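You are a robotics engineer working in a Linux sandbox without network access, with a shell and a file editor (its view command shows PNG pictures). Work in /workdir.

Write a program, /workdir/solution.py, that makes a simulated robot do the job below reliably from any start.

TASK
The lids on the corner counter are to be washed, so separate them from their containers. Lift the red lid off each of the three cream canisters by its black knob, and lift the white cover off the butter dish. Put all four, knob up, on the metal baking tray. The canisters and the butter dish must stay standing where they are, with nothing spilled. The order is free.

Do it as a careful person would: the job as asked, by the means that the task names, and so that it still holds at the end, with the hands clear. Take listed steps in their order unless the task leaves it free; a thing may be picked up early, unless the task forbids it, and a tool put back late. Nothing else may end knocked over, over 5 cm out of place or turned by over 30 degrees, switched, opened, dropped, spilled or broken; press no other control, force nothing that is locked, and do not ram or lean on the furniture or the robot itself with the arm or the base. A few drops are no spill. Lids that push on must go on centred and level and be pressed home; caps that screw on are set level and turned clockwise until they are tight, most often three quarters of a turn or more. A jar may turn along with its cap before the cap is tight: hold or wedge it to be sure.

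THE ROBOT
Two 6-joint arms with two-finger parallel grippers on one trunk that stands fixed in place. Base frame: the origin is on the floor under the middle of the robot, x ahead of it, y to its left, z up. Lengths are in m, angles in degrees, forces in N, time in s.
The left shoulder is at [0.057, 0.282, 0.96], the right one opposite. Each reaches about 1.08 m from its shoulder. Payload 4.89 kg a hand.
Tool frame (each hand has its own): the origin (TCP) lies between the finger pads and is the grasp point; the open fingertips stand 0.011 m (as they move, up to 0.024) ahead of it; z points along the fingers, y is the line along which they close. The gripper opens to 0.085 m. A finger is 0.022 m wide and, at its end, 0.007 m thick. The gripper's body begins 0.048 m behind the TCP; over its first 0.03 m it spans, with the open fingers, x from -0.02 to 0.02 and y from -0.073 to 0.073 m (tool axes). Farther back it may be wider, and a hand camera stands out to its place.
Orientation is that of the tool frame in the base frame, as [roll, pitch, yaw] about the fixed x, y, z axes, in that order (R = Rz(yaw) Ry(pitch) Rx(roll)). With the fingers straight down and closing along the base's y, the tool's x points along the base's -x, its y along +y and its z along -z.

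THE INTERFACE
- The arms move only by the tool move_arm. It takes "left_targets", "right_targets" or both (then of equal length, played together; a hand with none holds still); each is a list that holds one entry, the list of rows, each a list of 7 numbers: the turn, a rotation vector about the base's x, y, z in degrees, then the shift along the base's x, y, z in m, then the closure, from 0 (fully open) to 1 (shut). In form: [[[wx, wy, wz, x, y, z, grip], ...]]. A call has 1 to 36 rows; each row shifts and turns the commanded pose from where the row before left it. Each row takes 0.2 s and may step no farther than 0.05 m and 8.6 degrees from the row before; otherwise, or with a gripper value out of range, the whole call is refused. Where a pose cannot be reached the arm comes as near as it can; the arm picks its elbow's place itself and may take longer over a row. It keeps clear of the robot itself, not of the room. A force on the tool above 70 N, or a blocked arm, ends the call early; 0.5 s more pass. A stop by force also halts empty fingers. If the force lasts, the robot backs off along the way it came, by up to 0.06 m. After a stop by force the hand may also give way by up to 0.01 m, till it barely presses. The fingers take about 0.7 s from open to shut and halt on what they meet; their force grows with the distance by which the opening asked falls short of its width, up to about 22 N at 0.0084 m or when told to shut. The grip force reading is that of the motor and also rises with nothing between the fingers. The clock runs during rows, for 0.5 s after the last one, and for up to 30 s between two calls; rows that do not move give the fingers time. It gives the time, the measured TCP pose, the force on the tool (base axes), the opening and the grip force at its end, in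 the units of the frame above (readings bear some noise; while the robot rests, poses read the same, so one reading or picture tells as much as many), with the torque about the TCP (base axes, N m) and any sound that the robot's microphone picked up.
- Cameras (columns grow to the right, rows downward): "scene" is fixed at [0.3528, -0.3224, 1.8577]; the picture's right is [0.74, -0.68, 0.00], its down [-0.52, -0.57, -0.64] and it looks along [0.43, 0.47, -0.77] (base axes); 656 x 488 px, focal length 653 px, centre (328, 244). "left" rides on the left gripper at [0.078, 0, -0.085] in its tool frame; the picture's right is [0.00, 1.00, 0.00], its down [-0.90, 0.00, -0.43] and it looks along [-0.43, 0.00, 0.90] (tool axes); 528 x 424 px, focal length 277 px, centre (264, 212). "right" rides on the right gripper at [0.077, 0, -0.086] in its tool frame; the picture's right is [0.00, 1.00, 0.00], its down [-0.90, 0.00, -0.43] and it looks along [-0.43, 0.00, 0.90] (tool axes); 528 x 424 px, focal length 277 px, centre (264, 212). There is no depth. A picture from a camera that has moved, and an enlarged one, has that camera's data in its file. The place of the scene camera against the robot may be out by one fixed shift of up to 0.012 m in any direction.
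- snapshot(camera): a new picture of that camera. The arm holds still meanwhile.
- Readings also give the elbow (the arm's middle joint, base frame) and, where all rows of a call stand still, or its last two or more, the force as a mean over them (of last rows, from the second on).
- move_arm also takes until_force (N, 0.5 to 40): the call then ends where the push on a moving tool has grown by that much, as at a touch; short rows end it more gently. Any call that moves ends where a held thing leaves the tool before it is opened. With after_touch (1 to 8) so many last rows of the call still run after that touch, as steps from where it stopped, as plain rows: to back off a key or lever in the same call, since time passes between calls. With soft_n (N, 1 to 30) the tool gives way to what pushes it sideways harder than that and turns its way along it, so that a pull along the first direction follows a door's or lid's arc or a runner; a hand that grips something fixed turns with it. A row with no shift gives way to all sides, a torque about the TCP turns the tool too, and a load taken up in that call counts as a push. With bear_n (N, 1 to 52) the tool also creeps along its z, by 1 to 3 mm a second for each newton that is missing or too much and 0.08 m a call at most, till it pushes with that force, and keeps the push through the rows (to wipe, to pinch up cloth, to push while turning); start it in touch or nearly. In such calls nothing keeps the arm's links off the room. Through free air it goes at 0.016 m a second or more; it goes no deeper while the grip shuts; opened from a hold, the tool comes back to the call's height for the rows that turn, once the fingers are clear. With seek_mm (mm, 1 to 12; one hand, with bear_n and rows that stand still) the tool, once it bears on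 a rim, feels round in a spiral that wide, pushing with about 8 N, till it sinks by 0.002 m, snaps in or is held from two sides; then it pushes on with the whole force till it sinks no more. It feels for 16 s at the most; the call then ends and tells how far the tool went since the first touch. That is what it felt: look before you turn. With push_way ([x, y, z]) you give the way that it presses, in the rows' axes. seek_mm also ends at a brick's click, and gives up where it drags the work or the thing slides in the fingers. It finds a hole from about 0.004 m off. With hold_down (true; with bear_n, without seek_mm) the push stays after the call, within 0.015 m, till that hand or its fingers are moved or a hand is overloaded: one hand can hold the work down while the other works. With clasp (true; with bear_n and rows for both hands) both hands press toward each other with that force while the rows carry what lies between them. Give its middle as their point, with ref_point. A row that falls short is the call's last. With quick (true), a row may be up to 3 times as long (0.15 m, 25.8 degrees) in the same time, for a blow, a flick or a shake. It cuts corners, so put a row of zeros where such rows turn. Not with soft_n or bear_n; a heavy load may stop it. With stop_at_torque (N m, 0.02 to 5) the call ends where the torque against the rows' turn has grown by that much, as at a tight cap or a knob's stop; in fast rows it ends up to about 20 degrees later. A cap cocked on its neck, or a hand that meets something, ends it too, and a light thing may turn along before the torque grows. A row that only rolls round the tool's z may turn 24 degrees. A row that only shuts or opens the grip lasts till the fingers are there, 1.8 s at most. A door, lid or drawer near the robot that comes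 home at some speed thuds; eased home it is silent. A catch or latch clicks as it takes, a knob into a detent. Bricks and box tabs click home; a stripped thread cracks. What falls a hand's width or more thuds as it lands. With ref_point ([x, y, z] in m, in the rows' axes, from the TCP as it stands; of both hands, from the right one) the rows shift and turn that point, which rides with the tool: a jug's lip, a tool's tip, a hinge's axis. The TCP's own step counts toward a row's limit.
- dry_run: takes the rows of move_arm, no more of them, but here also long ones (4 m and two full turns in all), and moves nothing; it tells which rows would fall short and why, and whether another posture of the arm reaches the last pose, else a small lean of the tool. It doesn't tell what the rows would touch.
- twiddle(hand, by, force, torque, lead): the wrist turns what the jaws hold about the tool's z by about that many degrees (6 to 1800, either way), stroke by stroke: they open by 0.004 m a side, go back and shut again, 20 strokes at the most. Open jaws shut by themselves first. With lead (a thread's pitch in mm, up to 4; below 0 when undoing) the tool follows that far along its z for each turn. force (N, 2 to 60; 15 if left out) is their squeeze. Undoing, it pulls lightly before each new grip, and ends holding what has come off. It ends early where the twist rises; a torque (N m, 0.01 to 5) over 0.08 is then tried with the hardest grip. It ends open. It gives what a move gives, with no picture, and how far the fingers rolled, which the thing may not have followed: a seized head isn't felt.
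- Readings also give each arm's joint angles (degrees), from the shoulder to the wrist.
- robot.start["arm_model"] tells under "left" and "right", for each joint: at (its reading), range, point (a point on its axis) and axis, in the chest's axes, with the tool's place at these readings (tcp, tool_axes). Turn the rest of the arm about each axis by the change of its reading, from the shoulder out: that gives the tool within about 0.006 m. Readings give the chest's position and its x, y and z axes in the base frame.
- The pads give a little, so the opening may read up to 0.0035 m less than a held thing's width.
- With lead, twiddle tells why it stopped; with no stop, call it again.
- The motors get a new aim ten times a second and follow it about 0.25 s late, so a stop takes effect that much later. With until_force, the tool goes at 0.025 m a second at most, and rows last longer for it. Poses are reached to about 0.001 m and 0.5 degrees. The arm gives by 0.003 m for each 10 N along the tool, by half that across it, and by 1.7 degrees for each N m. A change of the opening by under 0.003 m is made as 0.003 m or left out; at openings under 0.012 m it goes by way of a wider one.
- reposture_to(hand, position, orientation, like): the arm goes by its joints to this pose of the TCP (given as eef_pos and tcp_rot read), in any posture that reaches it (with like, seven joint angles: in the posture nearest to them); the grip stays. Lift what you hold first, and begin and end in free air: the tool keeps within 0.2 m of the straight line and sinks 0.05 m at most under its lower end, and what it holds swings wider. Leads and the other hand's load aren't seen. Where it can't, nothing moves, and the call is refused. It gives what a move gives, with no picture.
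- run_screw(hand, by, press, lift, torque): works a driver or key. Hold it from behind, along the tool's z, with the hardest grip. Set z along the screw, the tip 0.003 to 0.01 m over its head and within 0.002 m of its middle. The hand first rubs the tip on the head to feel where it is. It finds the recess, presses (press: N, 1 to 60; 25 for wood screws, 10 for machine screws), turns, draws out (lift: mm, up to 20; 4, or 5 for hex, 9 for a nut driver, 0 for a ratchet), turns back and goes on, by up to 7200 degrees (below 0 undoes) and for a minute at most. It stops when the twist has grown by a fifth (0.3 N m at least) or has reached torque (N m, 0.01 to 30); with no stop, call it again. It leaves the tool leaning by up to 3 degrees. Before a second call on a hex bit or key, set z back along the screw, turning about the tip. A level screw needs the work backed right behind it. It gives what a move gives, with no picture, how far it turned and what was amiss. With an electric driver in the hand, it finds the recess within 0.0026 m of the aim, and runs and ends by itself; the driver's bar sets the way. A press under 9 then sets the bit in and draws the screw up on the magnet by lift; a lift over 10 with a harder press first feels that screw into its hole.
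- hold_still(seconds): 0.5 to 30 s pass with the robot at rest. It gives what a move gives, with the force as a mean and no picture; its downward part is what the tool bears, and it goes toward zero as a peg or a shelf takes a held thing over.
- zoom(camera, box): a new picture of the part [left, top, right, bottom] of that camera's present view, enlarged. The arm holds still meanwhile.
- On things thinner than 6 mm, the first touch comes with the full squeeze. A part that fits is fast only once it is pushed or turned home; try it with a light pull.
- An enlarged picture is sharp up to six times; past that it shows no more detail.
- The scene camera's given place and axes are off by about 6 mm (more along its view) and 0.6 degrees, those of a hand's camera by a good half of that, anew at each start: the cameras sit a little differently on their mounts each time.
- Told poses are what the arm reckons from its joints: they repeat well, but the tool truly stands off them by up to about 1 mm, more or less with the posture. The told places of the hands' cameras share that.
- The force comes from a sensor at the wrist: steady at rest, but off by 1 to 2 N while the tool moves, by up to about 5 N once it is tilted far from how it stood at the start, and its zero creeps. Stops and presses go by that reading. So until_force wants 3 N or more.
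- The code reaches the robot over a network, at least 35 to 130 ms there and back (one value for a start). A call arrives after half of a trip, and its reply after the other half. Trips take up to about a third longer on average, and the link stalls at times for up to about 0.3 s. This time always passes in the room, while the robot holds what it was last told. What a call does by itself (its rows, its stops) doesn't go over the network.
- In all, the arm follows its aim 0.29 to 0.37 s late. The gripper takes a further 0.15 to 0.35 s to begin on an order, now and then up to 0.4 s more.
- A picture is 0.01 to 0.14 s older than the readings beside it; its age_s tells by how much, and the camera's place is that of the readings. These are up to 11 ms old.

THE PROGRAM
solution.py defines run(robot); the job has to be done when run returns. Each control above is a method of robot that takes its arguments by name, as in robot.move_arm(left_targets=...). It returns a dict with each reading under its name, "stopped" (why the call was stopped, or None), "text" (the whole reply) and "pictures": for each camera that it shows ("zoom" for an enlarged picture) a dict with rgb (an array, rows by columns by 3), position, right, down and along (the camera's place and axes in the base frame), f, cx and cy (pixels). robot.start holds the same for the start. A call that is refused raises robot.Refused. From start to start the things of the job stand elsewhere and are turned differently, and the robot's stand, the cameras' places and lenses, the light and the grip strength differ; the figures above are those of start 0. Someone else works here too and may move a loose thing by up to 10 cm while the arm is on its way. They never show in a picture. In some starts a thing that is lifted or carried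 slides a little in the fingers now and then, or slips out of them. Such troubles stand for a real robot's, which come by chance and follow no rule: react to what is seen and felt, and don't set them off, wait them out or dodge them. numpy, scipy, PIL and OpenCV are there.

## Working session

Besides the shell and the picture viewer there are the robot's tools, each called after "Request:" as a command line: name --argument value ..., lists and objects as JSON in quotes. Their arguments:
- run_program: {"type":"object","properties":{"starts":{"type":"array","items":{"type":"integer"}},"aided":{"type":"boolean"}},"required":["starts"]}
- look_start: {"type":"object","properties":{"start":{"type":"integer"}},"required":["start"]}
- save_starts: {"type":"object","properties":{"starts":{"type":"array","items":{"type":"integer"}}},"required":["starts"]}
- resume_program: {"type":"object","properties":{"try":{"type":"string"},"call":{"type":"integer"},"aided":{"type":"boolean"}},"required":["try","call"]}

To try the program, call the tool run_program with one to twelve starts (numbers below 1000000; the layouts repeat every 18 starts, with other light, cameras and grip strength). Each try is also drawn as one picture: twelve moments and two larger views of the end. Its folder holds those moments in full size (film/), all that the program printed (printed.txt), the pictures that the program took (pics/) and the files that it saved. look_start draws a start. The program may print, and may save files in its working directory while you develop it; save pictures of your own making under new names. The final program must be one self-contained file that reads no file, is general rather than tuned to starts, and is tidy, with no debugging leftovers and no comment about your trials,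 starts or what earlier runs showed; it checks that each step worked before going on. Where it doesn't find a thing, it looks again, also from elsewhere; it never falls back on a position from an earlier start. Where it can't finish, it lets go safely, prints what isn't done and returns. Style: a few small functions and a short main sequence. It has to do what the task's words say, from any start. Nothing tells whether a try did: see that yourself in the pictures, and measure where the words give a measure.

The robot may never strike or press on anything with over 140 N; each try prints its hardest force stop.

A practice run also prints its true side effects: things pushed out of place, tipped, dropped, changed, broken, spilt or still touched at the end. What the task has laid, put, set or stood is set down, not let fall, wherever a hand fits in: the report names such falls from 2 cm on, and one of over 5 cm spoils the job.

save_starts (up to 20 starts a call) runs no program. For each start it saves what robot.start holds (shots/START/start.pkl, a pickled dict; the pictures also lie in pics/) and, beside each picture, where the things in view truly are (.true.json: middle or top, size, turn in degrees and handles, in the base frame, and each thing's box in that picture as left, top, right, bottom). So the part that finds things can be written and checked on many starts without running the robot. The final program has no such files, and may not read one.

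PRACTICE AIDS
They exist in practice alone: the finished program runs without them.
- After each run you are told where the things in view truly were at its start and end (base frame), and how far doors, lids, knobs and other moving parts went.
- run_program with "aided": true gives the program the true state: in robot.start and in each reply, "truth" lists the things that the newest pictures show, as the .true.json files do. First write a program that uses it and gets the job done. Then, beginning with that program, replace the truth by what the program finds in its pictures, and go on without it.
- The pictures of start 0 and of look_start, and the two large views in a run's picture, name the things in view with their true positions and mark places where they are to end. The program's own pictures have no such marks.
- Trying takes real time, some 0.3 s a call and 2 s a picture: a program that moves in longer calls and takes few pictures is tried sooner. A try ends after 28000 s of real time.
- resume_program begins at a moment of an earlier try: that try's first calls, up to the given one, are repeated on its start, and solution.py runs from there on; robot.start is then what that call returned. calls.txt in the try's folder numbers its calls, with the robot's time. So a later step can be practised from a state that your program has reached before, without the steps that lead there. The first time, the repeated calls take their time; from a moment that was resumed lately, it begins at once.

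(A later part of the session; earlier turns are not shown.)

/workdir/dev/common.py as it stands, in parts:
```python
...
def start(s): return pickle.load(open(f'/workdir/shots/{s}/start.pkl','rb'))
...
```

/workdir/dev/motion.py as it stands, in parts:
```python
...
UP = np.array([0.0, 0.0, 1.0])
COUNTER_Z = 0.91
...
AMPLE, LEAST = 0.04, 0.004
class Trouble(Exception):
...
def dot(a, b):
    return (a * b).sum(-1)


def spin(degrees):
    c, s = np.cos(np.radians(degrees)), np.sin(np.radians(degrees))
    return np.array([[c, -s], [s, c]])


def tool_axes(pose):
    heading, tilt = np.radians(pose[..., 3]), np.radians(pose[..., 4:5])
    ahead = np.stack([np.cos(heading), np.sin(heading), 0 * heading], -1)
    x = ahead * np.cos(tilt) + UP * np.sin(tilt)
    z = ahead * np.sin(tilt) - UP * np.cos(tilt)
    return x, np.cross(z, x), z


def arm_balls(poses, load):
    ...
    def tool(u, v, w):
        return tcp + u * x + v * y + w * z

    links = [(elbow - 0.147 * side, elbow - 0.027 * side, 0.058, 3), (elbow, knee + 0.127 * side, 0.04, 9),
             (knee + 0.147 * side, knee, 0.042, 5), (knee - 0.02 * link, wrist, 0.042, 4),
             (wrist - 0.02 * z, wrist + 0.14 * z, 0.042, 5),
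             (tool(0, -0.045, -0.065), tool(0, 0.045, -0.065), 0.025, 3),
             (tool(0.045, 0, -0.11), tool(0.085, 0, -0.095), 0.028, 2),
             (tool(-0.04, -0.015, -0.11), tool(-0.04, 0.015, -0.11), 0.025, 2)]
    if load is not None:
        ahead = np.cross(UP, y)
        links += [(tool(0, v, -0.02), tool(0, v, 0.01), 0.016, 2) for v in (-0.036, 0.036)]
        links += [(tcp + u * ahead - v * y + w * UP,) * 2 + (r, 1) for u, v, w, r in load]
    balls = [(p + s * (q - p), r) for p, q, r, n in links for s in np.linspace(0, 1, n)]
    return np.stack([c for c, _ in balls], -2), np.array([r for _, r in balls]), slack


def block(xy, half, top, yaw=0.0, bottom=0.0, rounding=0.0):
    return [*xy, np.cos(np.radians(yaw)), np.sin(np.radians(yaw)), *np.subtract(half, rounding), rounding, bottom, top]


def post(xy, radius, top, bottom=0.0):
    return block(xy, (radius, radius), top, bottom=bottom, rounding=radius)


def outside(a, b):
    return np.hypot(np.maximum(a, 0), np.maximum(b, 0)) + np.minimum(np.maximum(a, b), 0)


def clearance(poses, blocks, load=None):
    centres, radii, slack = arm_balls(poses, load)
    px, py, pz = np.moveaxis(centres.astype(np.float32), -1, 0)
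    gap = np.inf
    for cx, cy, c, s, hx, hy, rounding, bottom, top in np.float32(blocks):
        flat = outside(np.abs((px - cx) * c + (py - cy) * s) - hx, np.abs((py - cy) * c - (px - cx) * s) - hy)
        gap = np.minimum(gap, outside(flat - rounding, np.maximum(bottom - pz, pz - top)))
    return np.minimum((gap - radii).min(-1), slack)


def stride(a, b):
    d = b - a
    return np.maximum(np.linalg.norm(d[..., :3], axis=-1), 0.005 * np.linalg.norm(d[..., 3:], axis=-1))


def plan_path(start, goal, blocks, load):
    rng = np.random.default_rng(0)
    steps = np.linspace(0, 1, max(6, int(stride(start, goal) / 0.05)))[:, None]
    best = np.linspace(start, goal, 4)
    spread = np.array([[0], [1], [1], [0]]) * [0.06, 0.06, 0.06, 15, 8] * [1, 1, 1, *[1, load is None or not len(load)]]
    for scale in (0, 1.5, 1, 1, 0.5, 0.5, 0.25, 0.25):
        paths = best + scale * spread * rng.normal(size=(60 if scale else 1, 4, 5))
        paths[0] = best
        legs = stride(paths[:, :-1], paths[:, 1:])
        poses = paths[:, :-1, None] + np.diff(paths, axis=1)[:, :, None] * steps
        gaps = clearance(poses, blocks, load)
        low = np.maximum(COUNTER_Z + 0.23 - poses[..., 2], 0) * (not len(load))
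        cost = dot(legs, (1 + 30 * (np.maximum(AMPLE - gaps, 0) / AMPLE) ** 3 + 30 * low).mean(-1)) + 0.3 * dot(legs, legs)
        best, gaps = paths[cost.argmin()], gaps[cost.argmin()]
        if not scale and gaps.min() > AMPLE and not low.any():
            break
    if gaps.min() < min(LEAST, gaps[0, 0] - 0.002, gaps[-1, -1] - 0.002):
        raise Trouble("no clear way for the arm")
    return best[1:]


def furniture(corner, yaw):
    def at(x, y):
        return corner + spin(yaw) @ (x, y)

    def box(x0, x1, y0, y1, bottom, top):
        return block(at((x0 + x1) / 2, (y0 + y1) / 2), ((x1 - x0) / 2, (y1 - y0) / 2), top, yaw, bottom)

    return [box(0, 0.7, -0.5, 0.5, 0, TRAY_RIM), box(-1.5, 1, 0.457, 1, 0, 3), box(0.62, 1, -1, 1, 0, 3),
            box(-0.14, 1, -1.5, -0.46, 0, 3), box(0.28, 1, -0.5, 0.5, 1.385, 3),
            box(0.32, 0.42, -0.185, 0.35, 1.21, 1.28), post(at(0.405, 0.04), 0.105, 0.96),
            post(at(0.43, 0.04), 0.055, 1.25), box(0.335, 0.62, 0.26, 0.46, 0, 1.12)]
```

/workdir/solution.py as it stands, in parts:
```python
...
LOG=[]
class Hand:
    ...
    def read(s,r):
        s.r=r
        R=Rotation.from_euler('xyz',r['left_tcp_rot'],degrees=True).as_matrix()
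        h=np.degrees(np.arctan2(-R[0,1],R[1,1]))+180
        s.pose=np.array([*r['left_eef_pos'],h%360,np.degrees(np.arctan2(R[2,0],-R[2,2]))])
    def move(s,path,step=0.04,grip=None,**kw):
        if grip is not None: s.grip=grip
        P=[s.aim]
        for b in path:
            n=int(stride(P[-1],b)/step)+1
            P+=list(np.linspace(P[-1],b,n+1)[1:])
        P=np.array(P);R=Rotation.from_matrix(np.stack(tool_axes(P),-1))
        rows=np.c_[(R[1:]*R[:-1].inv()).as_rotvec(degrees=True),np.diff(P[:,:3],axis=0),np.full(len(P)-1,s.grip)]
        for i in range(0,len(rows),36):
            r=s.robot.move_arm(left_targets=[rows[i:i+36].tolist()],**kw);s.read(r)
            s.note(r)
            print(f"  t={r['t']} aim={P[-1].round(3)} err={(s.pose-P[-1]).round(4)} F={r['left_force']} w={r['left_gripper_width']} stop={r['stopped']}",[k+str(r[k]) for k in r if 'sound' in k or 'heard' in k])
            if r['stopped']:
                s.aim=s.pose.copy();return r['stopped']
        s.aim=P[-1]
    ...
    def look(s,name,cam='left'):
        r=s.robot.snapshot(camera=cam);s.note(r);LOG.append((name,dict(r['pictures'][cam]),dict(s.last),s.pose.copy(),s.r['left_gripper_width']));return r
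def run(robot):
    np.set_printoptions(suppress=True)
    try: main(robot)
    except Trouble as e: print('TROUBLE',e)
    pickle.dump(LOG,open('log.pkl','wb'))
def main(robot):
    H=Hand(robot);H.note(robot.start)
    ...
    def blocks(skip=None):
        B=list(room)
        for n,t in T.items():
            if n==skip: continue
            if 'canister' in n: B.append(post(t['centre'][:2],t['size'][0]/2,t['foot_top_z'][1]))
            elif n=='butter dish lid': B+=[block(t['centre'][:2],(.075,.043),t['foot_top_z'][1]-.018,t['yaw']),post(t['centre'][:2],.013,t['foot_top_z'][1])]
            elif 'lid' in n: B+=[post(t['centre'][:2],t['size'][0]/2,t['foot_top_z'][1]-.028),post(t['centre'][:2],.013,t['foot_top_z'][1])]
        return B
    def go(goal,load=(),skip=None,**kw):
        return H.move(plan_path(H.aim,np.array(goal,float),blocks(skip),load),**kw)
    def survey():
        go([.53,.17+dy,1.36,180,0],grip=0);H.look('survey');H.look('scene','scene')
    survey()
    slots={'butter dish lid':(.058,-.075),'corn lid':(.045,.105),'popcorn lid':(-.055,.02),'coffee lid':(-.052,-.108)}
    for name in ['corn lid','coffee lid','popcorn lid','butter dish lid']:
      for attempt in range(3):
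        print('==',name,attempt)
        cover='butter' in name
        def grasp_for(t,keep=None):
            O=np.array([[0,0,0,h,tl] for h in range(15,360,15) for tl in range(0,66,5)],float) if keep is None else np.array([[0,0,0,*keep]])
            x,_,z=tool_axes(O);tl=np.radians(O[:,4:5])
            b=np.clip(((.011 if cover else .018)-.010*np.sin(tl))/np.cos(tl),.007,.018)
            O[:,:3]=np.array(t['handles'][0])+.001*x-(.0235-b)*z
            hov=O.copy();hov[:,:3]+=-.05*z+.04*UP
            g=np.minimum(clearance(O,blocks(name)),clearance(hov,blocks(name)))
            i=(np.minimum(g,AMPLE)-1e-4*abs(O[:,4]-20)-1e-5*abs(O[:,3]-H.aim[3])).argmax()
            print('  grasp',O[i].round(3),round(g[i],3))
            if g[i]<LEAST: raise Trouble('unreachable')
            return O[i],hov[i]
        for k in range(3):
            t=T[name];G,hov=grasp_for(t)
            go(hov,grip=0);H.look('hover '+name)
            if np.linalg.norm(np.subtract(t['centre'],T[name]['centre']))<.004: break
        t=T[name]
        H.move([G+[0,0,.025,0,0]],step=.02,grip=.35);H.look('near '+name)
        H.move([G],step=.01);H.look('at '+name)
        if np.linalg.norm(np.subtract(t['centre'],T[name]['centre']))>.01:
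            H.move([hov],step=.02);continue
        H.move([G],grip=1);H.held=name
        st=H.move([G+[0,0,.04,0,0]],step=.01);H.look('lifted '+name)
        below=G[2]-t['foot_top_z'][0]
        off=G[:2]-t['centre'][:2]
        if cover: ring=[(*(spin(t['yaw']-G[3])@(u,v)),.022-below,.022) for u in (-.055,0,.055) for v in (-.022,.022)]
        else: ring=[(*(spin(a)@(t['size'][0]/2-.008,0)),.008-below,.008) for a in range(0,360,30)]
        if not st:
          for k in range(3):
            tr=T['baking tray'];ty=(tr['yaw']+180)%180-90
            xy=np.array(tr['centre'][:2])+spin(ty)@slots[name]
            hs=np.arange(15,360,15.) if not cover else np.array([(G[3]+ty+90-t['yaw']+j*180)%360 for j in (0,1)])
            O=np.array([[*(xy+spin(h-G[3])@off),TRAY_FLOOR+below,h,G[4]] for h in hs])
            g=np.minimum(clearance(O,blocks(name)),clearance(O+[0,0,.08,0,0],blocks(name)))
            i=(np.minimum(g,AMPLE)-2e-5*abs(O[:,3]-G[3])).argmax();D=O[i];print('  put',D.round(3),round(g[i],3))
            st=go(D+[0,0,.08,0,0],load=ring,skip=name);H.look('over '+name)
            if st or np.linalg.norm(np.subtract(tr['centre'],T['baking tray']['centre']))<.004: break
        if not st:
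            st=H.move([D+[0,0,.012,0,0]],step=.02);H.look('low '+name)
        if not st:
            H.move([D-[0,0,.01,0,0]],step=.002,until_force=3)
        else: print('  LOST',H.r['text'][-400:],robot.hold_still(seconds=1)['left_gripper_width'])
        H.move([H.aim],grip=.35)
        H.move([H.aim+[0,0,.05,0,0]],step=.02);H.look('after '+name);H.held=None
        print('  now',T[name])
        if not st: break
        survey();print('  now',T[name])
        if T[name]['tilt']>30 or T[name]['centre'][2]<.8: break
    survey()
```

Request:
run_program --starts '[0,1]' --aided true

```text
start 0: the program ran to its end; ended at 108 s after 92 calls; force stops 0; side effects: corn lid was dropped, not set down; picture: runs/006_start0/film.png
truly, at the start (base frame, m): corn lid middle [0.68, 0.5, 1.056], turned 90.0 degrees; baking tray middle [0.625, 0.231, 0.919], turned -91.0 degrees; butter dish lid middle [0.941, -0.1, 0.954], turned -86.0 degrees; coffee lid middle [0.63, -0.05, 1.046], turned 90.0 degrees; popcorn lid middle [0.7, -0.18, 1.026], turned 90.0 degrees; corn canister middle [0.68, 0.5, 0.975], turned -90.0 degrees; left fridge door middle [0.413, -0.504, 1.27], turned to 0.0 degrees (shut 0.0, open 110.0); coffee canister middle [0.63, -0.05, 0.97], turned -90.0 degrees; desk lamp middle [0.925, 0.255, 1.091], turned -90.0 degrees
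truly, at the end (base frame, m): corn lid middle [0.673, 0.336, 0.936], turned 86.0 degrees; baking tray middle [0.625, 0.231, 0.919], turned -91.0 degrees; butter dish lid middle [0.68, 0.157, 0.951], turned -91.0 degrees; coffee lid middle [0.571, 0.124, 0.936], turned 90.0 degrees; popcorn lid middle [0.57, 0.252, 0.936], turned 90.0 degrees; left fridge door middle [0.413, -0.504, 1.27], turned to 0.0 degrees (shut 0.0, open 110.0)
truly, parts that move: left fridge door turns from 0 (shut) to 110 (open) degrees: 0 at the start, 0 to 0 on the way, 0 at the end; desk lamp switch turns from 0 (shut) to 50 (open) degrees: -0 at the start, -0 to -0 on the way, -0 at the end; corner left drawer slides from 0 (shut) to 345 (open) mm: 0 at the start, 0 to 0 on the way, 0 at the end; corner right drawer slides from 0 (shut) to 345 (open) mm: 0 at the start, 0 to 0 on the way, 0 at the end
 as far along as the tool got []
  t=81.3 aim=[  0.569   0.253   0.961 299.97   20.4  ] err=[ 0.     -0.0001  0.     -0.1003 -0.1   ] F=[-0.4, 0.0, 1.1] w=0.056 stop=None []
  t=82.7 aim=[  0.569   0.253   1.011 299.97   20.4  ] err=[-0.0002  0.0005  0.     -0.1003 -0.1   ] F=[-0.7, -0.1, 1.0] w=0.056 stop=None []
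  now {'name': 'popcorn lid', 'centre': [0.57, 0.252, 0.936], 'size': [0.1, 0.1, 0.044], 'yaw': 90.0, 'tilt': 0, 'foot_top_z': [0.914, 0.958], 'handles': [[0.57, 0.252, 0.952]]}
== butter dish lid 0
  grasp [  0.931  -0.09    0.994 315.     65.   ] 0.011
  t=87.2 aim=[  0.899  -0.058   1.055 315.     65.   ] err=[-0.0009 -0.0001  0.0007 -0.2808 -0.2999] F=[-2.0, 1.1, 3.3] w=0.0851 stop=None []
  t=88.7 aim=[  0.931  -0.09    1.019 315.     65.   ] err=[-0.001   0.0004  0.001  -0.1904 -0.3   ] F=[-1.5, 1.2, 3.3] w=0.0553 stop=None []
  t=90.2 aim=[  0.931  -0.09    0.994 315.     65.   ] err=[-0.0003 -0.0001  0.0005 -0.1905 -0.2   ] F=[-1.9, 0.8, 3.4] w=0.0553 stop=None []
  t=91.8 aim=[  0.931  -0.09    0.994 315.     65.   ] err=[-0.0002 -0.0001  0.0003 -0.0905 -0.2   ] F=[-2.1, 0.9, 3.8] w=0.0232 stop=None []
  t=93.6 aim=[  0.931  -0.09    1.034 315.     65.   ] err=[-0.0003 -0.0002 -0.0002 -0.1808 -0.2999] F=[-1.6, 1.0, 0.3] w=0.0232 stop=None []
  put [  0.672   0.166   0.991 310.     65.   ] 0.018
  t=96.7 aim=[  0.672   0.166   1.071 310.     65.   ] err=[-0.0008 -0.      0.0009  0.1714 -0.1997] F=[-1.7, 0.5, 0.5] w=0.0232 stop=None []
  t=98.4 aim=[  0.672   0.166   1.003 310.     65.   ] err=[-0.0001  0.0001  0.0005  0.0714 -0.1997] F=[-1.8, 0.5, 0.6] w=0.0232 stop=None []
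  t=100.1 aim=[  0.672   0.166   0.981 310.     65.   ] err=[-0.0005  0.0002  0.017   0.1    -0.1   ] F=[-1.5, 1.0, 2.1] w=0.0232 stop=stopped in row 5 (left hand): the force on the tool changed by as much as was asked; the commanded pose now lies on the row's line, as far along as the tool got []
  t=101.7 aim=[  0.672   0.166   0.998 310.1    64.9  ] err=[0. 0. 0. 0. 0.] F=[-1.8, 0.9, 3.1] w=0.0557 stop=None []
  t=103.0 aim=[  0.672   0.166   1.048 310.1    64.9  ] err=[0.0002 0.0003 0.0003 0.0094 0.    ] F=[-1.7, 0.5, 2.7] w=0.0557 stop=None []
  now {'name': 'butter dish lid', 'centre': [0.68, 0.157, 0.951], 'size': [0.15, 0.086, 0.075], 'yaw': -91.0, 'tilt': 0, 'foot_top_z': [0.914, 0.988], 'handles': [[0.68, 0.157, 0.984]]}
  t=108.1 aim=[  0.53   0.17   1.36 180.     0.  ] err=[-0.0001 -0.0004 -0.0005  0.0003 -0.1   ] F=[-0.1, -0.1, -0.4] w=0.0851 stop=None []

start 1: the program ran to its end; ended at 89 s after 74 calls; force stops 0; side effects: none; picture: runs/006_start1/film.png
truly, at the start (base frame, m): corn lid middle [0.68, 0.45, 1.056], turned 90.0 degrees; baking tray middle [0.675, 0.17, 0.919], turned -90.0 degrees; butter dish lid middle [0.941, -0.15, 0.954], turned -86.0 degrees; coffee lid middle [0.63, -0.1, 1.046], turned 90.0 degrees; popcorn lid middle [0.7, -0.23, 1.026], turned 90.0 degrees; coffee canister middle [0.63, -0.1, 0.97], turned -90.0 degrees; left fridge door middle [0.413, -0.554, 1.27], turned to 0.0 degrees (shut 0.0, open 110.0); corn canister middle [0.68, 0.45, 0.975], turned -90.0 degrees
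truly, at the end (base frame, m): corn lid middle [0.72, 0.275, 0.936], turned 90.0 degrees; baking tray middle [0.675, 0.17, 0.919], turned -90.0 degrees; butter dish lid middle [0.733, 0.094, 0.951], turned -90.0 degrees; coffee lid middle [0.623, 0.062, 0.936], turned 90.0 degrees; popcorn lid middle [0.62, 0.19, 0.936], turned 90.0 degrees; coffee canister middle [0.63, -0.1, 0.97], turned -90.0 degrees; left fridge door middle [0.413, -0.554, 1.27], turned to 0.0 degrees (shut 0.0, open 110.0)
truly, parts that move: left fridge door turns from 0 (shut) to 110 (open) degrees: 0 at the start, 0 to 0 on the way, 0 at the end; corner left drawer slides from 0 (shut) to 345 (open) mm: 0 at the start, 0 to 0 on the way, 0 at the end; corner right drawer slides from 0 (shut) to 345 (open) mm: 0 at the start, 0 to 0 on the way, 0 at the end; desk lamp switch turns from 0 (shut) to 50 (open) degrees: -0 at the start, -0 to -0 on the way, -0 at the end
ol got []
  t=61.9 aim=[  0.62    0.193   0.96  284.942  24.8  ] err=[ 0.      0.      0.     -0.0002 -0.1   ] F=[-0.3, -0.1, -0.4] w=0.0552 stop=None []
  t=63.2 aim=[  0.62    0.193   1.01  284.942  24.8  ] err=[-0.0001  0.0001 -0.0002 -0.0002 -0.1   ] F=[-0.2, 0.0, -1.0] w=0.0552 stop=None []
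  now {'name': 'popcorn lid', 'centre': [0.62, 0.19, 0.936], 'size': [0.1, 0.1, 0.044], 'yaw': 90.0, 'tilt': 0, 'foot_top_z': [0.914, 0.958], 'handles': [[0.62, 0.19, 0.952]]}
== butter dish lid 0
  grasp [  0.931  -0.14    0.994 315.     65.   ] 0.011
  t=67.5 aim=[  0.899  -0.108   1.055 315.     65.   ] err=[-0.001  -0.0002 -0.0005  0.0562  0.0012] F=[1.1, 1.5, 1.0] w=0.0852 stop=None []
  t=68.9 aim=[  0.931  -0.14    1.019 315.     65.   ] err=[-0.0006 -0.0004  0.0003  0.1461  0.2008] F=[0.7, 1.5, 0.9] w=0.0552 stop=None []
  t=70.4 aim=[  0.931  -0.14    0.994 315.     65.   ] err=[-0.0003 -0.0005 -0.0003  0.1461  0.2008] F=[0.9, 1.4, 1.2] w=0.0552 stop=None []
  t=72.0 aim=[  0.931  -0.14    0.994 315.     65.   ] err=[-0.0004 -0.0005 -0.0003  0.1461  0.2008] F=[0.7, 0.8, 1.1] w=0.0233 stop=None []
  t=73.8 aim=[  0.931  -0.14    1.034 315.     65.   ] err=[ 0.0003 -0.0009 -0.0008  0.1465  0.1008] F=[0.7, 1.3, -2.1] w=0.0233 stop=None []
  put [  0.723   0.106   0.991 311.     65.   ] 0.018
  t=76.8 aim=[  0.723   0.106   1.071 311.     65.   ] err=[-0.0005 -0.0007 -0.0008  0.1272  0.4003] F=[0.8, 1.5, -2.1] w=0.0233 stop=None []
  t=78.5 aim=[  0.723   0.106   1.003 311.     65.   ] err=[-0.0001 -0.0009 -0.0007  0.1182  0.4001] F=[0.9, 1.2, -1.5] w=0.0233 stop=None []
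  t=80.8 aim=[  0.723   0.106   0.981 311.     65.   ] err=[ 0.0002 -0.0009  0.0103  0.2357  0.6005] F=[1.8, 1.4, 0.7] w=0.0233 stop=stopped in row 8 (left hand): the force on the tool changed by as much as was asked; the commanded pose now lies on the row's line, as far along as the tool got []
  t=82.4 aim=[  0.724   0.105   0.991 311.236  65.601] err=[ 0.      0.      0.0001  0.0293 -0.4989] F=[1.0, 1.6, 1.2] w=0.0557 stop=None []
  t=83.7 aim=[  0.724   0.105   1.041 311.236  65.601] err=[-0.0006  0.0007 -0.0001 -0.0608 -0.5984] F=[0.9, 1.4, 0.3] w=0.0557 stop=None []
  now {'name': 'butter dish lid', 'centre': [0.733, 0.094, 0.951], 'size': [0.15, 0.086, 0.075], 'yaw': -90.0, 'tilt': 0, 'foot_top_z': [0.914, 0.988], 'handles': [[0.733, 0.094, 0.984]]}
  t=88.9 aim=[  0.53   0.12   1.36 180.     0.  ] err=[ 0.0002  0.0005  0.0001 -0.1972 -0.4   ] F=[-0.8, -0.2, -0.2] w=0.0852 stop=None []
```

```bash
cd /workdir; head -42 runs/006_start0/printed.txt | cut -c1-250; grep MOVED runs/006_*/printed.txt
```

```text
  t=1.9 aim=[  0.53   0.17   1.36 180.     0.  ] err=[-0.0007  0.0001 -0.0002 -0.1002  0.1   ] F=[-0.1, 0.0, -0.2] w=0.0851 stop=None []
== corn lid 0
  grasp [  0.68    0.498   1.08  105.     20.   ] 0.046
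  t=5.3 aim=[  0.685   0.482   1.167 105.     20.   ] err=[ 0.0001  0.0006 -0.0004  0.0026  0.0003] F=[1.4, 0.3, -1.4] w=0.0851 stop=None []
  t=7.0 aim=[  0.68    0.498   1.105 105.     20.   ] err=[-0.0002  0.0002 -0.      0.0687  0.1001] F=[1.0, 0.5, -0.8] w=0.0553 stop=None []
  t=8.5 aim=[  0.68    0.498   1.08  105.     20.   ] err=[-0.0002 -0.0001 -0.0001  0.0687  0.1001] F=[1.2, 0.5, -0.6] w=0.0553 stop=None []
  t=10.7 aim=[  0.68    0.498   1.08  105.     20.   ] err=[-0.0003 -0.0001  0.0001  0.0344  0.1   ] F=[1.3, 0.6, -0.5] w=0.0272 stop=None []
  t=12.4 aim=[  0.68    0.498   1.12  105.     20.   ] err=[ 0.0002  0.0005 -0.0003  0.0684  0.0001] F=[0.9, 0.4, -1.7] w=0.0272 stop=None []
  put [  0.672   0.333   0.959 105.     20.   ] 0.049
  t=14.9 aim=[  0.672   0.333   1.039 105.     20.   ] err=[-0.0008  0.0038  0.0057 -0.9     0.2   ] F=[1.2, 0.9, -0.6] w=0.0 stop=stopped in row 7 (left hand): the held thing left the tool; the commanded pose is now the measured one ['heardthud']
  LOST ger_force: 0.2
right_joint angles: [25.9, -0.9, 0.0, 54.3, 53.3, 90.0, 25.9]
right_elbow: [0.051, -0.417, 1.3851]
left joints allow a turn about the tool's z of: [100.0, -240.0]
chest position: [0.0, -0.0001, 0.96]
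chest axes: [[1.0, 0.0, 0.0001], [0.0, 1.0, 0.0], [-0.0001, 0.0, 1.0]]
heard: thud
stopped in row 7 (left hand): the held thing left the tool; the commanded pose is now the measured one 0.0
  t=18.1 aim=[  0.672   0.337   1.044 104.1    20.2  ] err=[ 0.0001  0.      0.      0.     -0.1   ] F=[1.1, 0.9, -0.5] w=0.0557 stop=None []
  t=19.5 aim=[  0.672   0.337   1.094 104.1    20.2  ] err=[ 0.     -0.0002  0.      0.     -0.2   ] F=[0.8, 0.6, -0.8] w=0.0557 stop=None []
  now {'name': 'corn lid', 'centre': [0.659, 0.354, 0.936], 'size': [0.114, 0.114, 0.044], 'yaw': 86.0, 'tilt': 0, 'foot_top_z': [0.914, 0.958], 'handles': [[0.659, 0.354, 0.952]]}
  t=22.9 aim=[  0.53   0.17   1.36 180.     0.  ] err=[ 0.     -0.0006  0.0007  0.     -0.1   ] F=[0.0, 0.6, -0.2] w=0.0851 stop=None []
  now {'name': 'corn lid', 'centre': [0.659, 0.354, 0.936], 'size': [0.114, 0.114, 0.044], 'yaw': 86.0, 'tilt': 0, 'foot_top_z': [0.914, 0.958], 'handles': [[0.659, 0.354, 0.952]]}
== corn lid 1
  grasp [  0.661   0.353   0.96  150.     20.   ] 0.041
  t=26.5 aim=[  0.675   0.345   1.047 150.     20.   ] err=[ 0.     -0.0004  0.0007  0.166  -0.1   ] F=[0.3, 0.2, -1.1] w=0.0851 stop=None []
  t=28.1 aim=[  0.661   0.353   0.985 150.     20.   ] err=[-0.0001 -0.0004  0.0006  0.266  -0.1   ] F=[0.2, -0.1, -1.3] w=0.0553 stop=None []
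  t=29.6 aim=[  0.661   0.353   0.96  150.     20.   ] err=[-0.0003 -0.0003  0.0005  0.266  -0.1   ] F=[0.3, 0.1, -1.1] w=0.0553 stop=None []
  t=31.0 aim=[  0.661   0.353   0.96  150.     20.   ] err=[-0.0003 -0.0003  0.0004  0.2661 -0.2   ] F=[0.5, 0.1, -0.8] w=0.0272 stop=None []
  t=32.8 aim=[  0.661   0.353   1.    150.     20.   ] err=[-0.0003 -0.0004  0.0006  0.2661 -0.2   ] F=[0.3, 0.3, -2.3] w=0.0272 stop=None []
  put [  0.673   0.334   0.959 150.     20.   ] 0.047
  t=34.4 aim=[  0.673   0.334   1.039 150.     20.   ] err=[ 0.0001 -0.0004  0.0006  0.266  -0.1   ] F=[-0.1, 0.8, -2.1] w=0.0272 stop=None []
  t=36.1 aim=[  0.673   0.334   0.971 150.     20.   ] err=[ 0.0001 -0.0003  0.0007  0.266  -0.1   ] F=[0.4, 0.4, -2.0] w=0.0272 stop=None []
  t=38.5 aim=[  0.673   0.334   0.949 150.     20.   ] err=[ 0.0003 -0.0001  0.0114  0.2661 -0.2   ] F=[0.2, 0.1, -1.0] w=0.0272 stop=stopped in row 9 (left hand): the force on the tool changed by as much as was asked; the commanded pose now lies on 
  t=40.0 aim=[  0.674   0.334   0.96  150.266  19.8  ] err=[0.     0.     0.0001 0.     0.    ] F=[0.3, 0.5, -1.2] w=0.056 stop=None []
  t=41.4 aim=[  0.674   0.334   1.01  150.266  19.8  ] err=[-0.0005 -0.0004  0.0002  0.      0.    ] F=[0.2, 0.1, -1.8] w=0.056 stop=None []
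  now {'name': 'corn lid', 'centre': [0.673, 0.336, 0.936], 'size': [0.114, 0.114, 0.044], 'yaw': 86.0, 'tilt': 0, 'foot_top_z': [0.914, 0.958], 'handles': [[0.673, 0.336, 0.952]]}
== coffee lid 0
  grasp [  0.631  -0.049   1.07  225.     20.   ] 0.051
  t=45.4 aim=[  0.643  -0.037   1.157 225.     20.   ] err=[-0.0007 -0.0005 -0.0002 -0.2691  0.2001] F=[-1.1, -0.1, -0.8] w=0.0847 stop=None []
  t=47.0 aim=[  0.631  -0.049   1.095 225.     20.   ] err=[-0.0003 -0.0002  0.0002 -0.2347  0.3   ] F=[-0.6, -0.4, -0.4] w=0.056 stop=None []
  t=48.5 aim=[  0.631  -0.049   1.07  225.     20.   ] err=[-0.0007 -0.0002  0.0006 -0.2347  0.3   ] F=[-1.2, -0.1, -0.7] w=0.056 stop=None []
```

View /workdir/runs/006_start0/film.png

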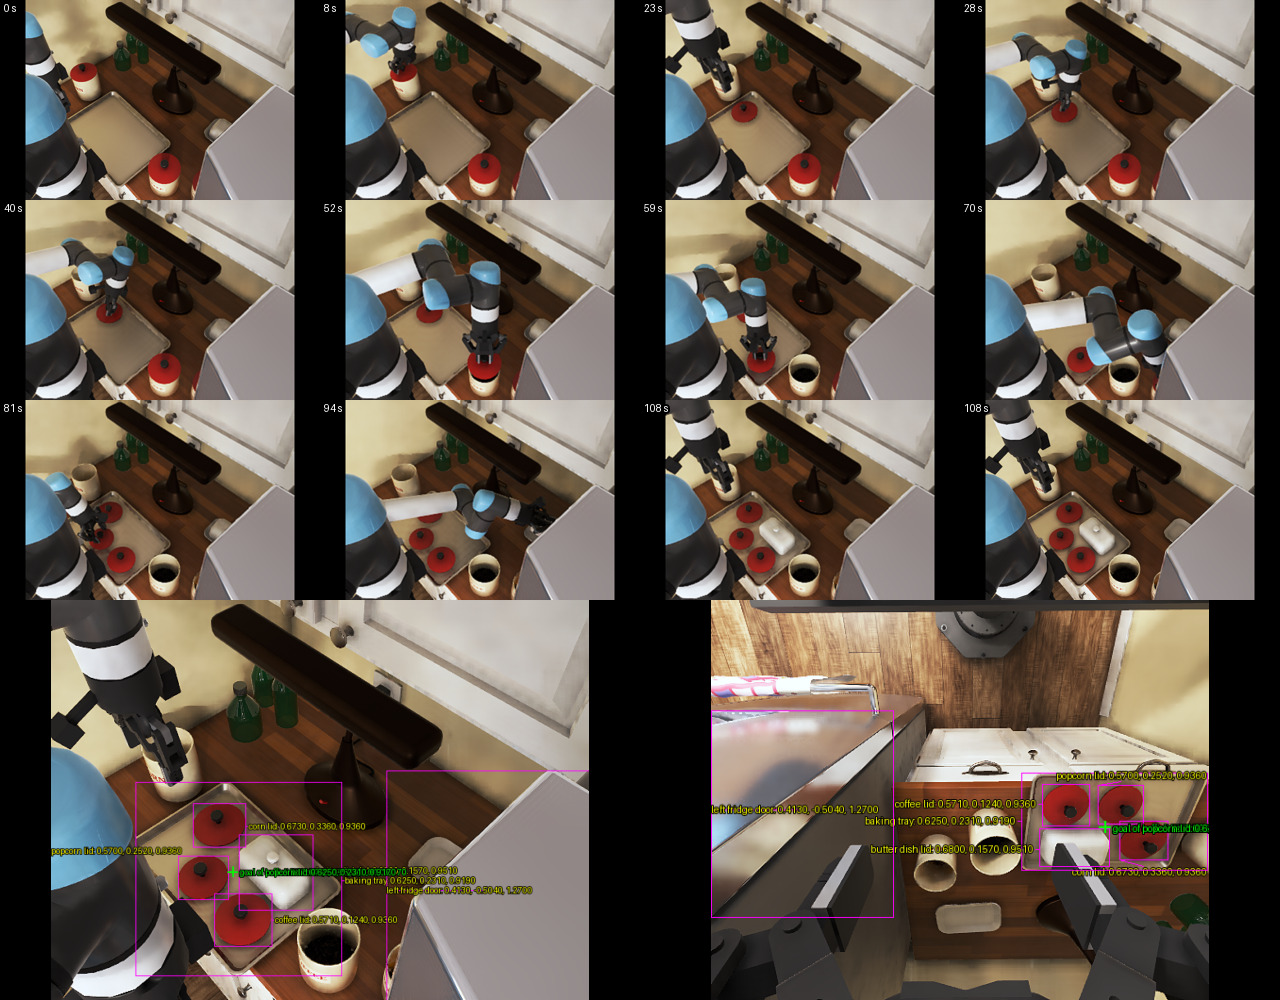

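```bash
cd /workdir; cat > dev/t3.py <<'E'
import sys,time;sys.path.insert(0,'dev')
from motion import *
np.set_printoptions(suppress=True,precision=3,linewidth=200)
B=furniture(np.array([.52,.1725]),0)+[post((.63,-.05),.054,1.03),post((.7,-.18),.05,1.01)]
def why(p):
    c,r,s=arm_balls(p,None)
    import motion
    out=[]
    for j,b in enumerate(B):
        cx,cy,co,si,hx,hy,ro,bo,to=b;px,py,pz=c.T
        fl=outside(np.abs((px-cx)*co+(py-cy)*si)-hx,np.abs((py-cy)*co-(px-cx)*si)-hy)
        g=outside(fl-ro,np.maximum(bo-pz,pz-to))-r;out.append((round(g.min(),3),j,int(g.argmin())))
    return [tuple(map(float,o)) for o in sorted(out)[:2]],round(float(s),3)
for h in (300,310,320):
  for t in (50,55,60):
    p=np.array([.932,-.091,.994,h,t]);z=tool_axes(p)[2]
    print(h,t,why(p),why(p+[*(-.05*z+.04*UP),0,0]),why(p+[*(-.07*z),0,0]))
E
python3 dev/t3.py; python3 -c "
import sys;sys.path.insert(0,'dev')
from common import *
L=pickle.load(open('runs/006_start0/log.pkl','rb'))
ims=[]
for n,p,T,pose,w in L:
    if n=='scene' or n.startswith('near'): continue
    im=cv2.resize(p['rgb'],(396,318),interpolation=cv2.INTER_AREA).copy();cv2.putText(im,n,(5,20),0,.6,(0,255,0),2);ims.append(im)
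ims=ims[:3]+ims[5:7]+ims[9:]
ims=ims[:25]
ims+= [0*ims[0]]*(-len(ims)%5)
Image.fromarray(np.vstack([np.hstack(ims[i:i+5]) for i in range(0,len(ims),5)])).save('dev/a.png')
"
```

```text
300 50 ([(0.006, 5.0, 21.0), (0.05, 7.0, 12.0)], 0.059) ([(-0.03, 5.0, 22.0), (0.071, 7.0, 21.0)], 0.083) ([(-0.01, 5.0, 20.0), (0.07, 7.0, 21.0)], 0.101)
300 55 ([(0.025, 5.0, 21.0), (0.054, 7.0, 12.0)], 0.071) ([(-0.014, 5.0, 22.0), (0.07, 7.0, 21.0)], 0.089) ([(0.009, 5.0, 21.0), (0.07, 7.0, 20.0)], 0.086)
300 60 ([(0.04, 6.0, 12.0), (0.046, 5.0, 21.0)], 0.079) ([(0.003, 5.0, 30.0), (0.07, 7.0, 20.0)], 0.076) ([(0.03, 5.0, 21.0), (0.07, 7.0, 22.0)], 0.073)
310 50 ([(0.018, 5.0, 21.0), (0.065, 7.0, 12.0)], 0.076) ([(-0.007, 5.0, 23.0), (0.097, 7.0, 12.0)], 0.089) ([(0.017, 5.0, 22.0), (0.105, 9.0, 17.0)], 0.093)
310 55 ([(0.038, 5.0, 21.0), (0.061, 6.0, 12.0)], 0.071) ([(0.006, 5.0, 30.0), (0.104, 7.0, 12.0)], 0.078) ([(0.025, 5.0, 30.0), (0.098, 9.0, 17.0)], 0.082)
310 60 ([(0.04, 6.0, 12.0), (0.047, 0.0, 17.0)], 0.058) ([(0.005, 5.0, 30.0), (0.098, 9.0, 17.0)], 0.065) ([(0.032, 5.0, 30.0), (0.083, 0.0, 17.0)], 0.068)
320 50 ([(0.036, 5.0, 21.0), (0.043, 9.0, 17.0)], 0.03) ([(0.01, 5.0, 23.0), (0.091, 9.0, 17.0)], 0.034) ([(0.027, 5.0, 30.0), (0.075, 9.0, 17.0)], 0.036)
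320 55 ([(0.041, 9.0, 17.0), (0.056, 5.0, 20.0)], 0.022) ([(0.013, 5.0, 30.0), (0.075, 9.0, 17.0)], 0.026) ([(0.029, 5.0, 30.0), (0.064, 9.0, 17.0)], 0.028)
320 60 ([(0.043, 0.0, 17.0), (0.044, 9.0, 17.0)], 0.014) ([(0.011, 5.0, 30.0), (0.064, 9.0, 17.0)], 0.018) ([(0.033, 5.0, 30.0), (0.06, 9.0, 17.0)], 0.019)
```

View /workdir/dev/a.png

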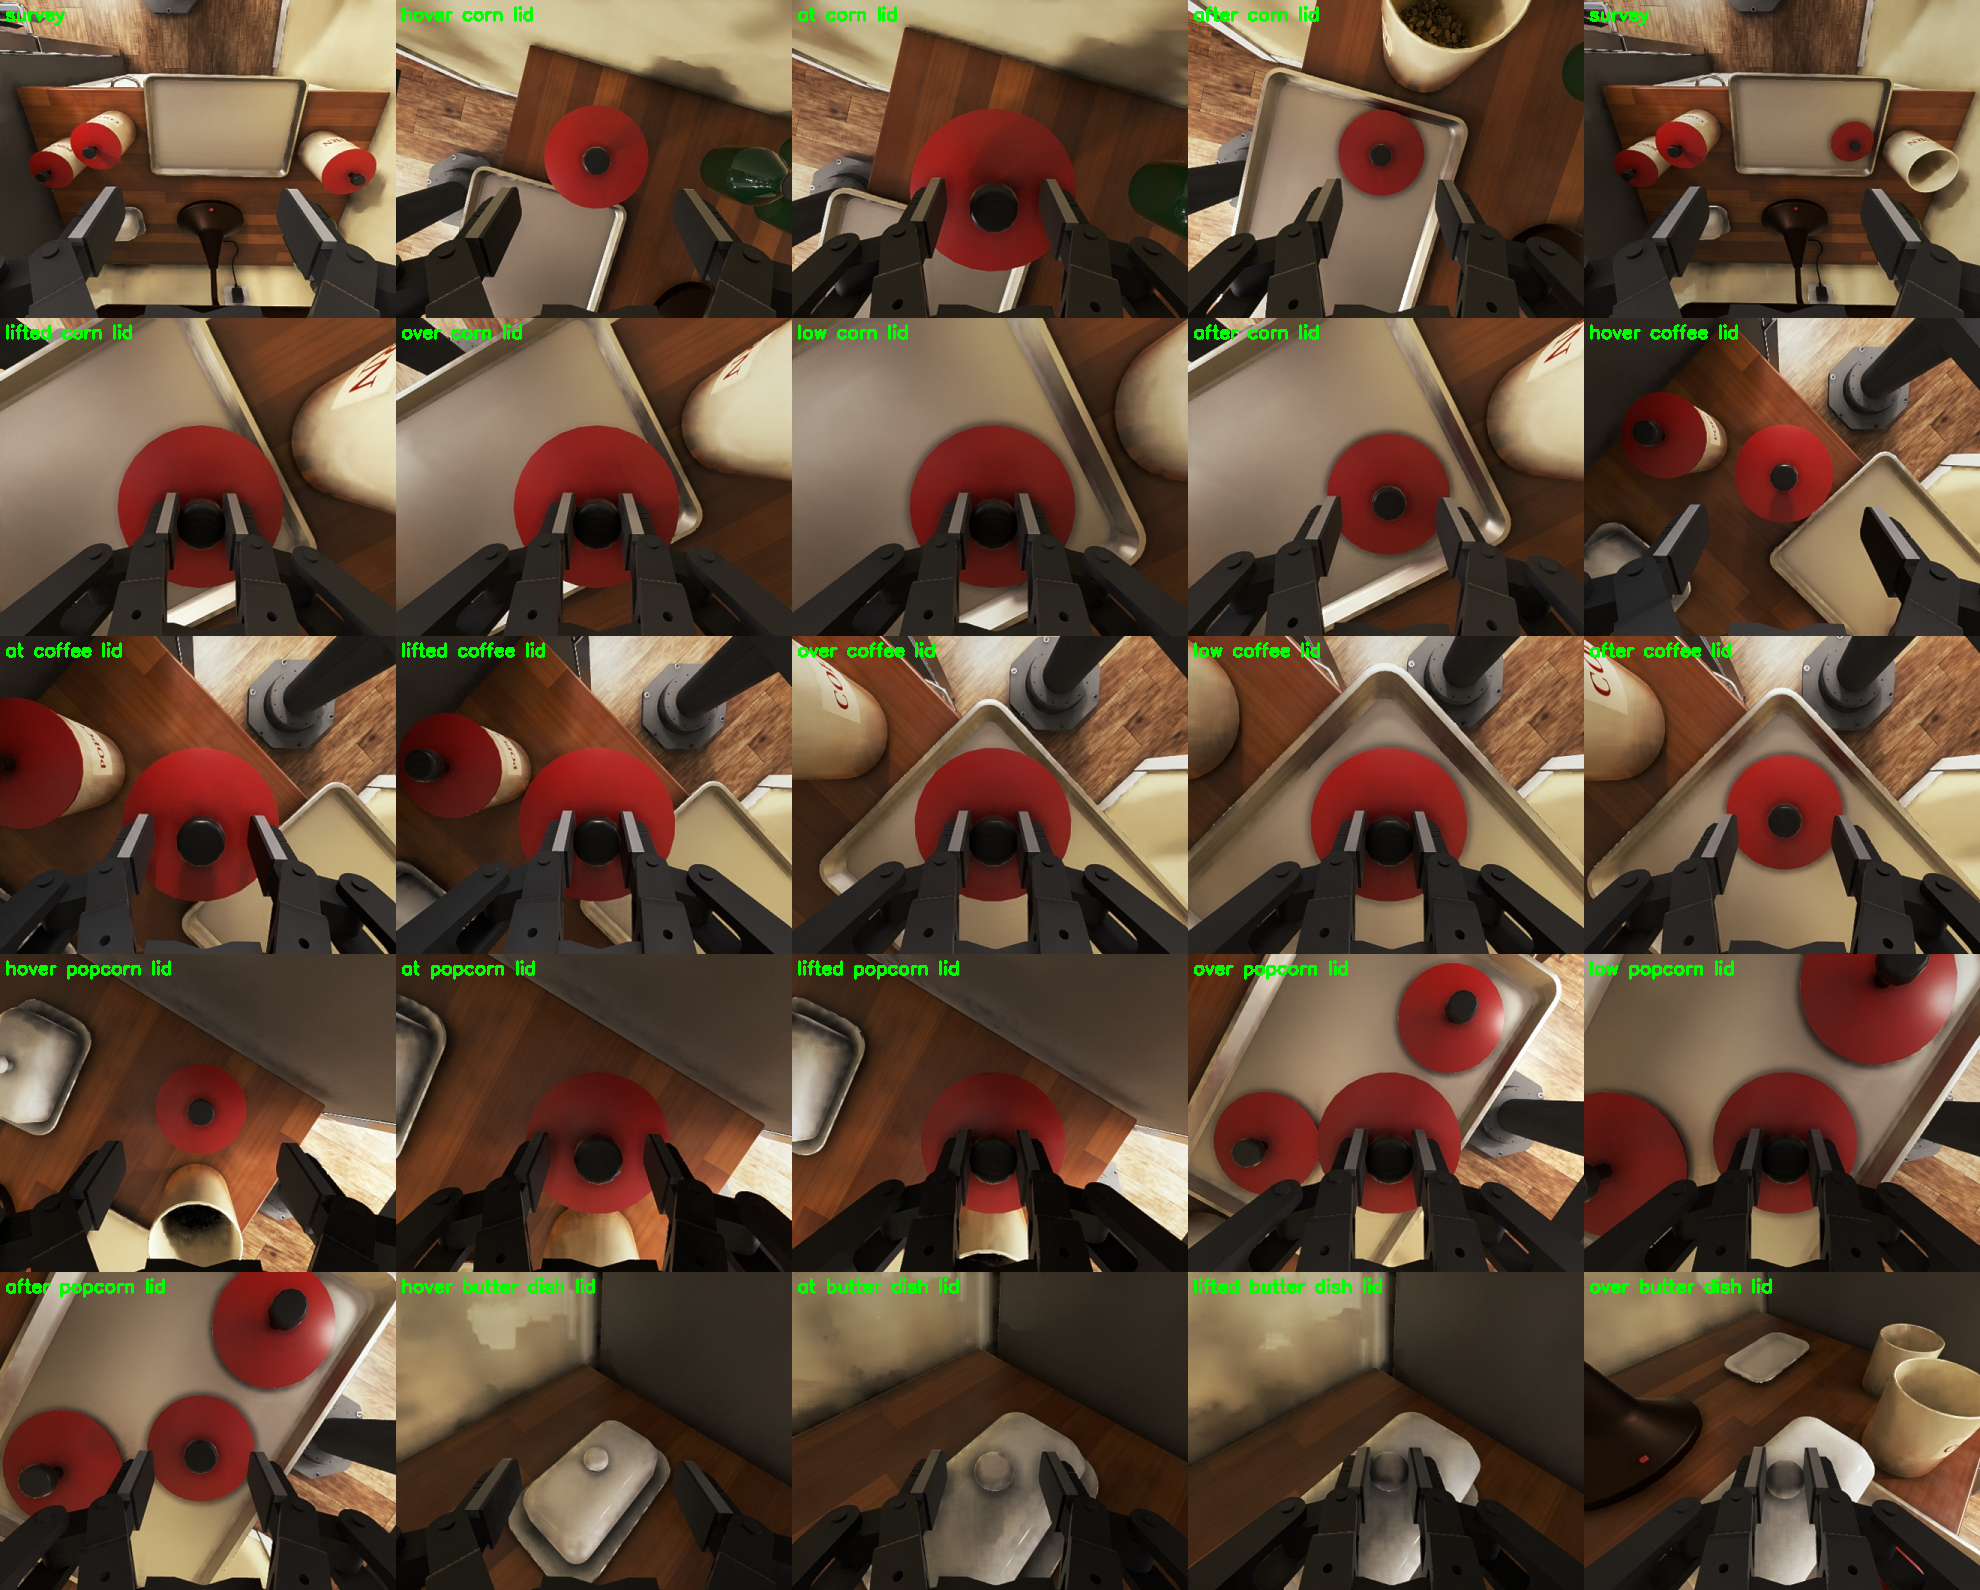

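```bash
cd /workdir; python3 - <<'E'
import re
m=open('dev/motion.py').read()
s=open('solution.py').read()[len(m):]
a=m.index('def plan_path');b=m.index('def furniture')
m=m[:a]+'''def plan_path(start, goal, blocks, load=()):
    rng = np.random.default_rng(0)
    steps = np.linspace(0, 1, max(6, int(stride(start, goal) / 0.05)))[:, None]
    best = np.linspace(start, goal, 5)
    if len(load):
        best[1:-1, 2] = start[2], goal[2], goal[2]
    spread = np.array([[0], [1], [1], [1], [0]]) * ([0.06, 0.06, 0.015, 12, 0] if len(load) else [0.05, 0.05, 0.05, 12, 8])
    for scale in (0, 1.5, 1.5, 1, 1, 1, 0.5, 0.5, 0.5, 0.25, 0.25, 0.25):
        paths = best + scale * spread * rng.normal(size=(60 if scale else 1, 5, 5)) * (rng.random((60 if scale else 1, 5, 1)) < 0.6)
        paths[0] = best
        legs = stride(paths[:, :-1], paths[:, 1:])
        poses = paths[:, :-1, None] + np.diff(paths, axis=1)[:, :, None] * steps
        gaps = clearance(poses, blocks, load)
        if len(load):
            off_level = np.minimum(np.abs(poses[..., 2] - goal[2]), 0.02) * 4
        else:
            off_level = np.maximum(COUNTER_Z + 0.23 - poses[..., 2], 0)
        cost = dot(legs + 0.02, (1 + 30 * (np.maximum(AMPLE - gaps, 0) / AMPLE) ** 3 + 30 * off_level).mean(-1))
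        best, gaps = paths[cost.argmin()], gaps[cost.argmin()]
        if not scale and gaps.min() > AMPLE and off_level.max() < 0.01:
            break
    if gaps.min() < min(LEAST, gaps[0, 0] - 0.002, gaps[-1, -1] - 0.002):
        raise Trouble("no clear way for the arm")
    return best[1:]


'''+m[b:]
m=m.replace("    return np.minimum((gap - radii).min(-1), slack)","""    gap = gap - radii
    if load is not None and len(load):
        gap[..., -len(load):] *= 2
    return np.minimum(gap.min(-1), slack)""").replace("box(0.32, 0.42, -0.185, 0.35, 1.21, 1.28)","box(0.32, 0.41, -0.185, 0.35, 1.217, 1.28)")
m=m.replace("links += [(tool(0, v, -0.02), tool(0, v, 0.01), 0.016, 2) for v in (-0.036, 0.036)]","links += [(tool(0, v, -0.025), tool(0, v, 0.005), 0.014, 2) for v in (-0.036, 0.036) if not len(load)]")
open('dev/motion.py','w').write(m)
s=s.replace("hov[:,:3]+=-.05*z+.04*UP","hov[:,:3]+=-.08*z").replace("range(15,360,15) for tl","range(15,360,5) for tl")
s=s.replace("H.move([G+[0,0,.025,0,0]],step=.02,grip=.35);H.look('near '+name)\n        H.move([G],step=.01)","H.move([(2*G+hov)/3],step=.02,grip=.35)\n        H.move([G],step=.01)")
s=s.replace("['corn lid','coffee lid','popcorn lid','butter dish lid']:","['popcorn lid','butter dish lid','coffee lid','corn lid']:")
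s=s.replace("st=H.move([G+[0,0,.04,0,0]],step=.01);H.look('lifted '+name)\n        below=G[2]-t['foot_top_z'][0]","below=G[2]-t['foot_top_z'][0];st=None;up=G.copy();up[2]=max(G[2]+.024,.946+below)")
s=s.replace("clearance(O+[0,0,.08,0,0],blocks(name))","clearance(O+[0,0,.05,0,0],blocks(name))")
s=s.replace("st=go(D+[0,0,.08,0,0],load=ring,skip=name);H.look('over '+name)","""path=[up]+list(plan_path(up,D+[0,0,.033,0,0],blocks(name),ring)) if k==0 else plan_path(H.aim,D+[0,0,.033,0,0],blocks(name),ring)
            print('  carry',np.round(path,3).tolist())
            st=H.move(path,step=.03);H.look('over '+name)""")
s=s.replace("""        if not st:
            st=H.move([D+[0,0,.012,0,0]],step=.02);H.look('low '+name)
        if not st:
            H.move([D-[0,0,.01,0,0]],step=.002,until_force=3)""","""        if not st:
            H.move([D-[0,0,.01,0,0]],step=.003,until_force=3)""")
s=s.replace("H.move([H.aim+[0,0,.05,0,0]],step=.02)","H.move([H.aim-[*(.08*tool_axes(H.aim)[2]),0,0]],step=.02)")
s=s.replace("print('  LOST',H.r['text'][-400:],","print('  LOST at',H.pose.round(3),'foot',round(H.pose[2]-below,3),")
s=s.replace("""            print(f"  t={r['t']} aim""","""            print(f"  t={r['t']} aim""").replace("stop={r['stopped']}","stop={str(r['stopped'])[:60]}")
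s=s.replace("    pickle.dump(LOG,open('log.pkl','wb'))","    pickle.dump(LOG,open('log.pkl','wb'))\n    print('.'*1600)")
open('solution.py','w').write(m+s)
E
cat > dev/t4.py <<'E'
import sys,time;sys.path.insert(0,'dev')
from motion import *
np.set_printoptions(suppress=True,precision=3,linewidth=200)
for dy in (0,-.05):
    B=furniture(np.array([.52,.1725+dy]),0)+[post((.63,-.05+dy),.054,1.04),post((.63,-.05+dy),.013,1.068),post((.7,-.18+dy),.05,1.01),block((.941,-.1+dy),(.09,.055),.975,-86)]
    below=.046;ring=[(*(spin(a)@(.042,0)),.008-below,.008) for a in range(0,360,30)]
    t=time.time();p=plan_path(np.array([.7,-.18+dy,1.074,295,25]),np.array([.62,.24+dy,.992,295,25]),B,ring);print(p,time.time()-t)
    P=np.vstack([np.linspace(a,b,8) for a,b in zip(np.vstack([[.7,-.18+dy,1.074,295,25],p[:-1]]),p)]);print(clearance(P,B,ring))
E
python3 dev/t4.py
```

```text
[[  0.768  -0.071   1.075 297.895  25.   ]
 [  0.742   0.045   0.993 279.709  25.   ]
 [  0.688   0.205   0.992 284.379  25.   ]
 [  0.62    0.24    0.992 295.     25.   ]] 0.36809873580932617
[0.036 0.036 0.036 0.037 0.037 0.037 0.048 0.059 0.059 0.061 0.05  0.041 0.035 0.035 0.041 0.037 0.037 0.037 0.037 0.037 0.037 0.037 0.037 0.037 0.037 0.037 0.037 0.036 0.036 0.036 0.036 0.036]
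[[  0.768  -0.121   1.075 297.895  25.   ]
 [  0.742  -0.005   0.993 279.709  25.   ]
 [  0.688   0.155   0.992 284.379  25.   ]
 [  0.62    0.19    0.992 295.     25.   ]] 0.2954583168029785
[0.036 0.036 0.036 0.037 0.037 0.037 0.048 0.059 0.059 0.061 0.05  0.041 0.035 0.035 0.041 0.037 0.037 0.037 0.037 0.037 0.037 0.037 0.037 0.037 0.037 0.037 0.037 0.036 0.036 0.036 0.036 0.036]
```

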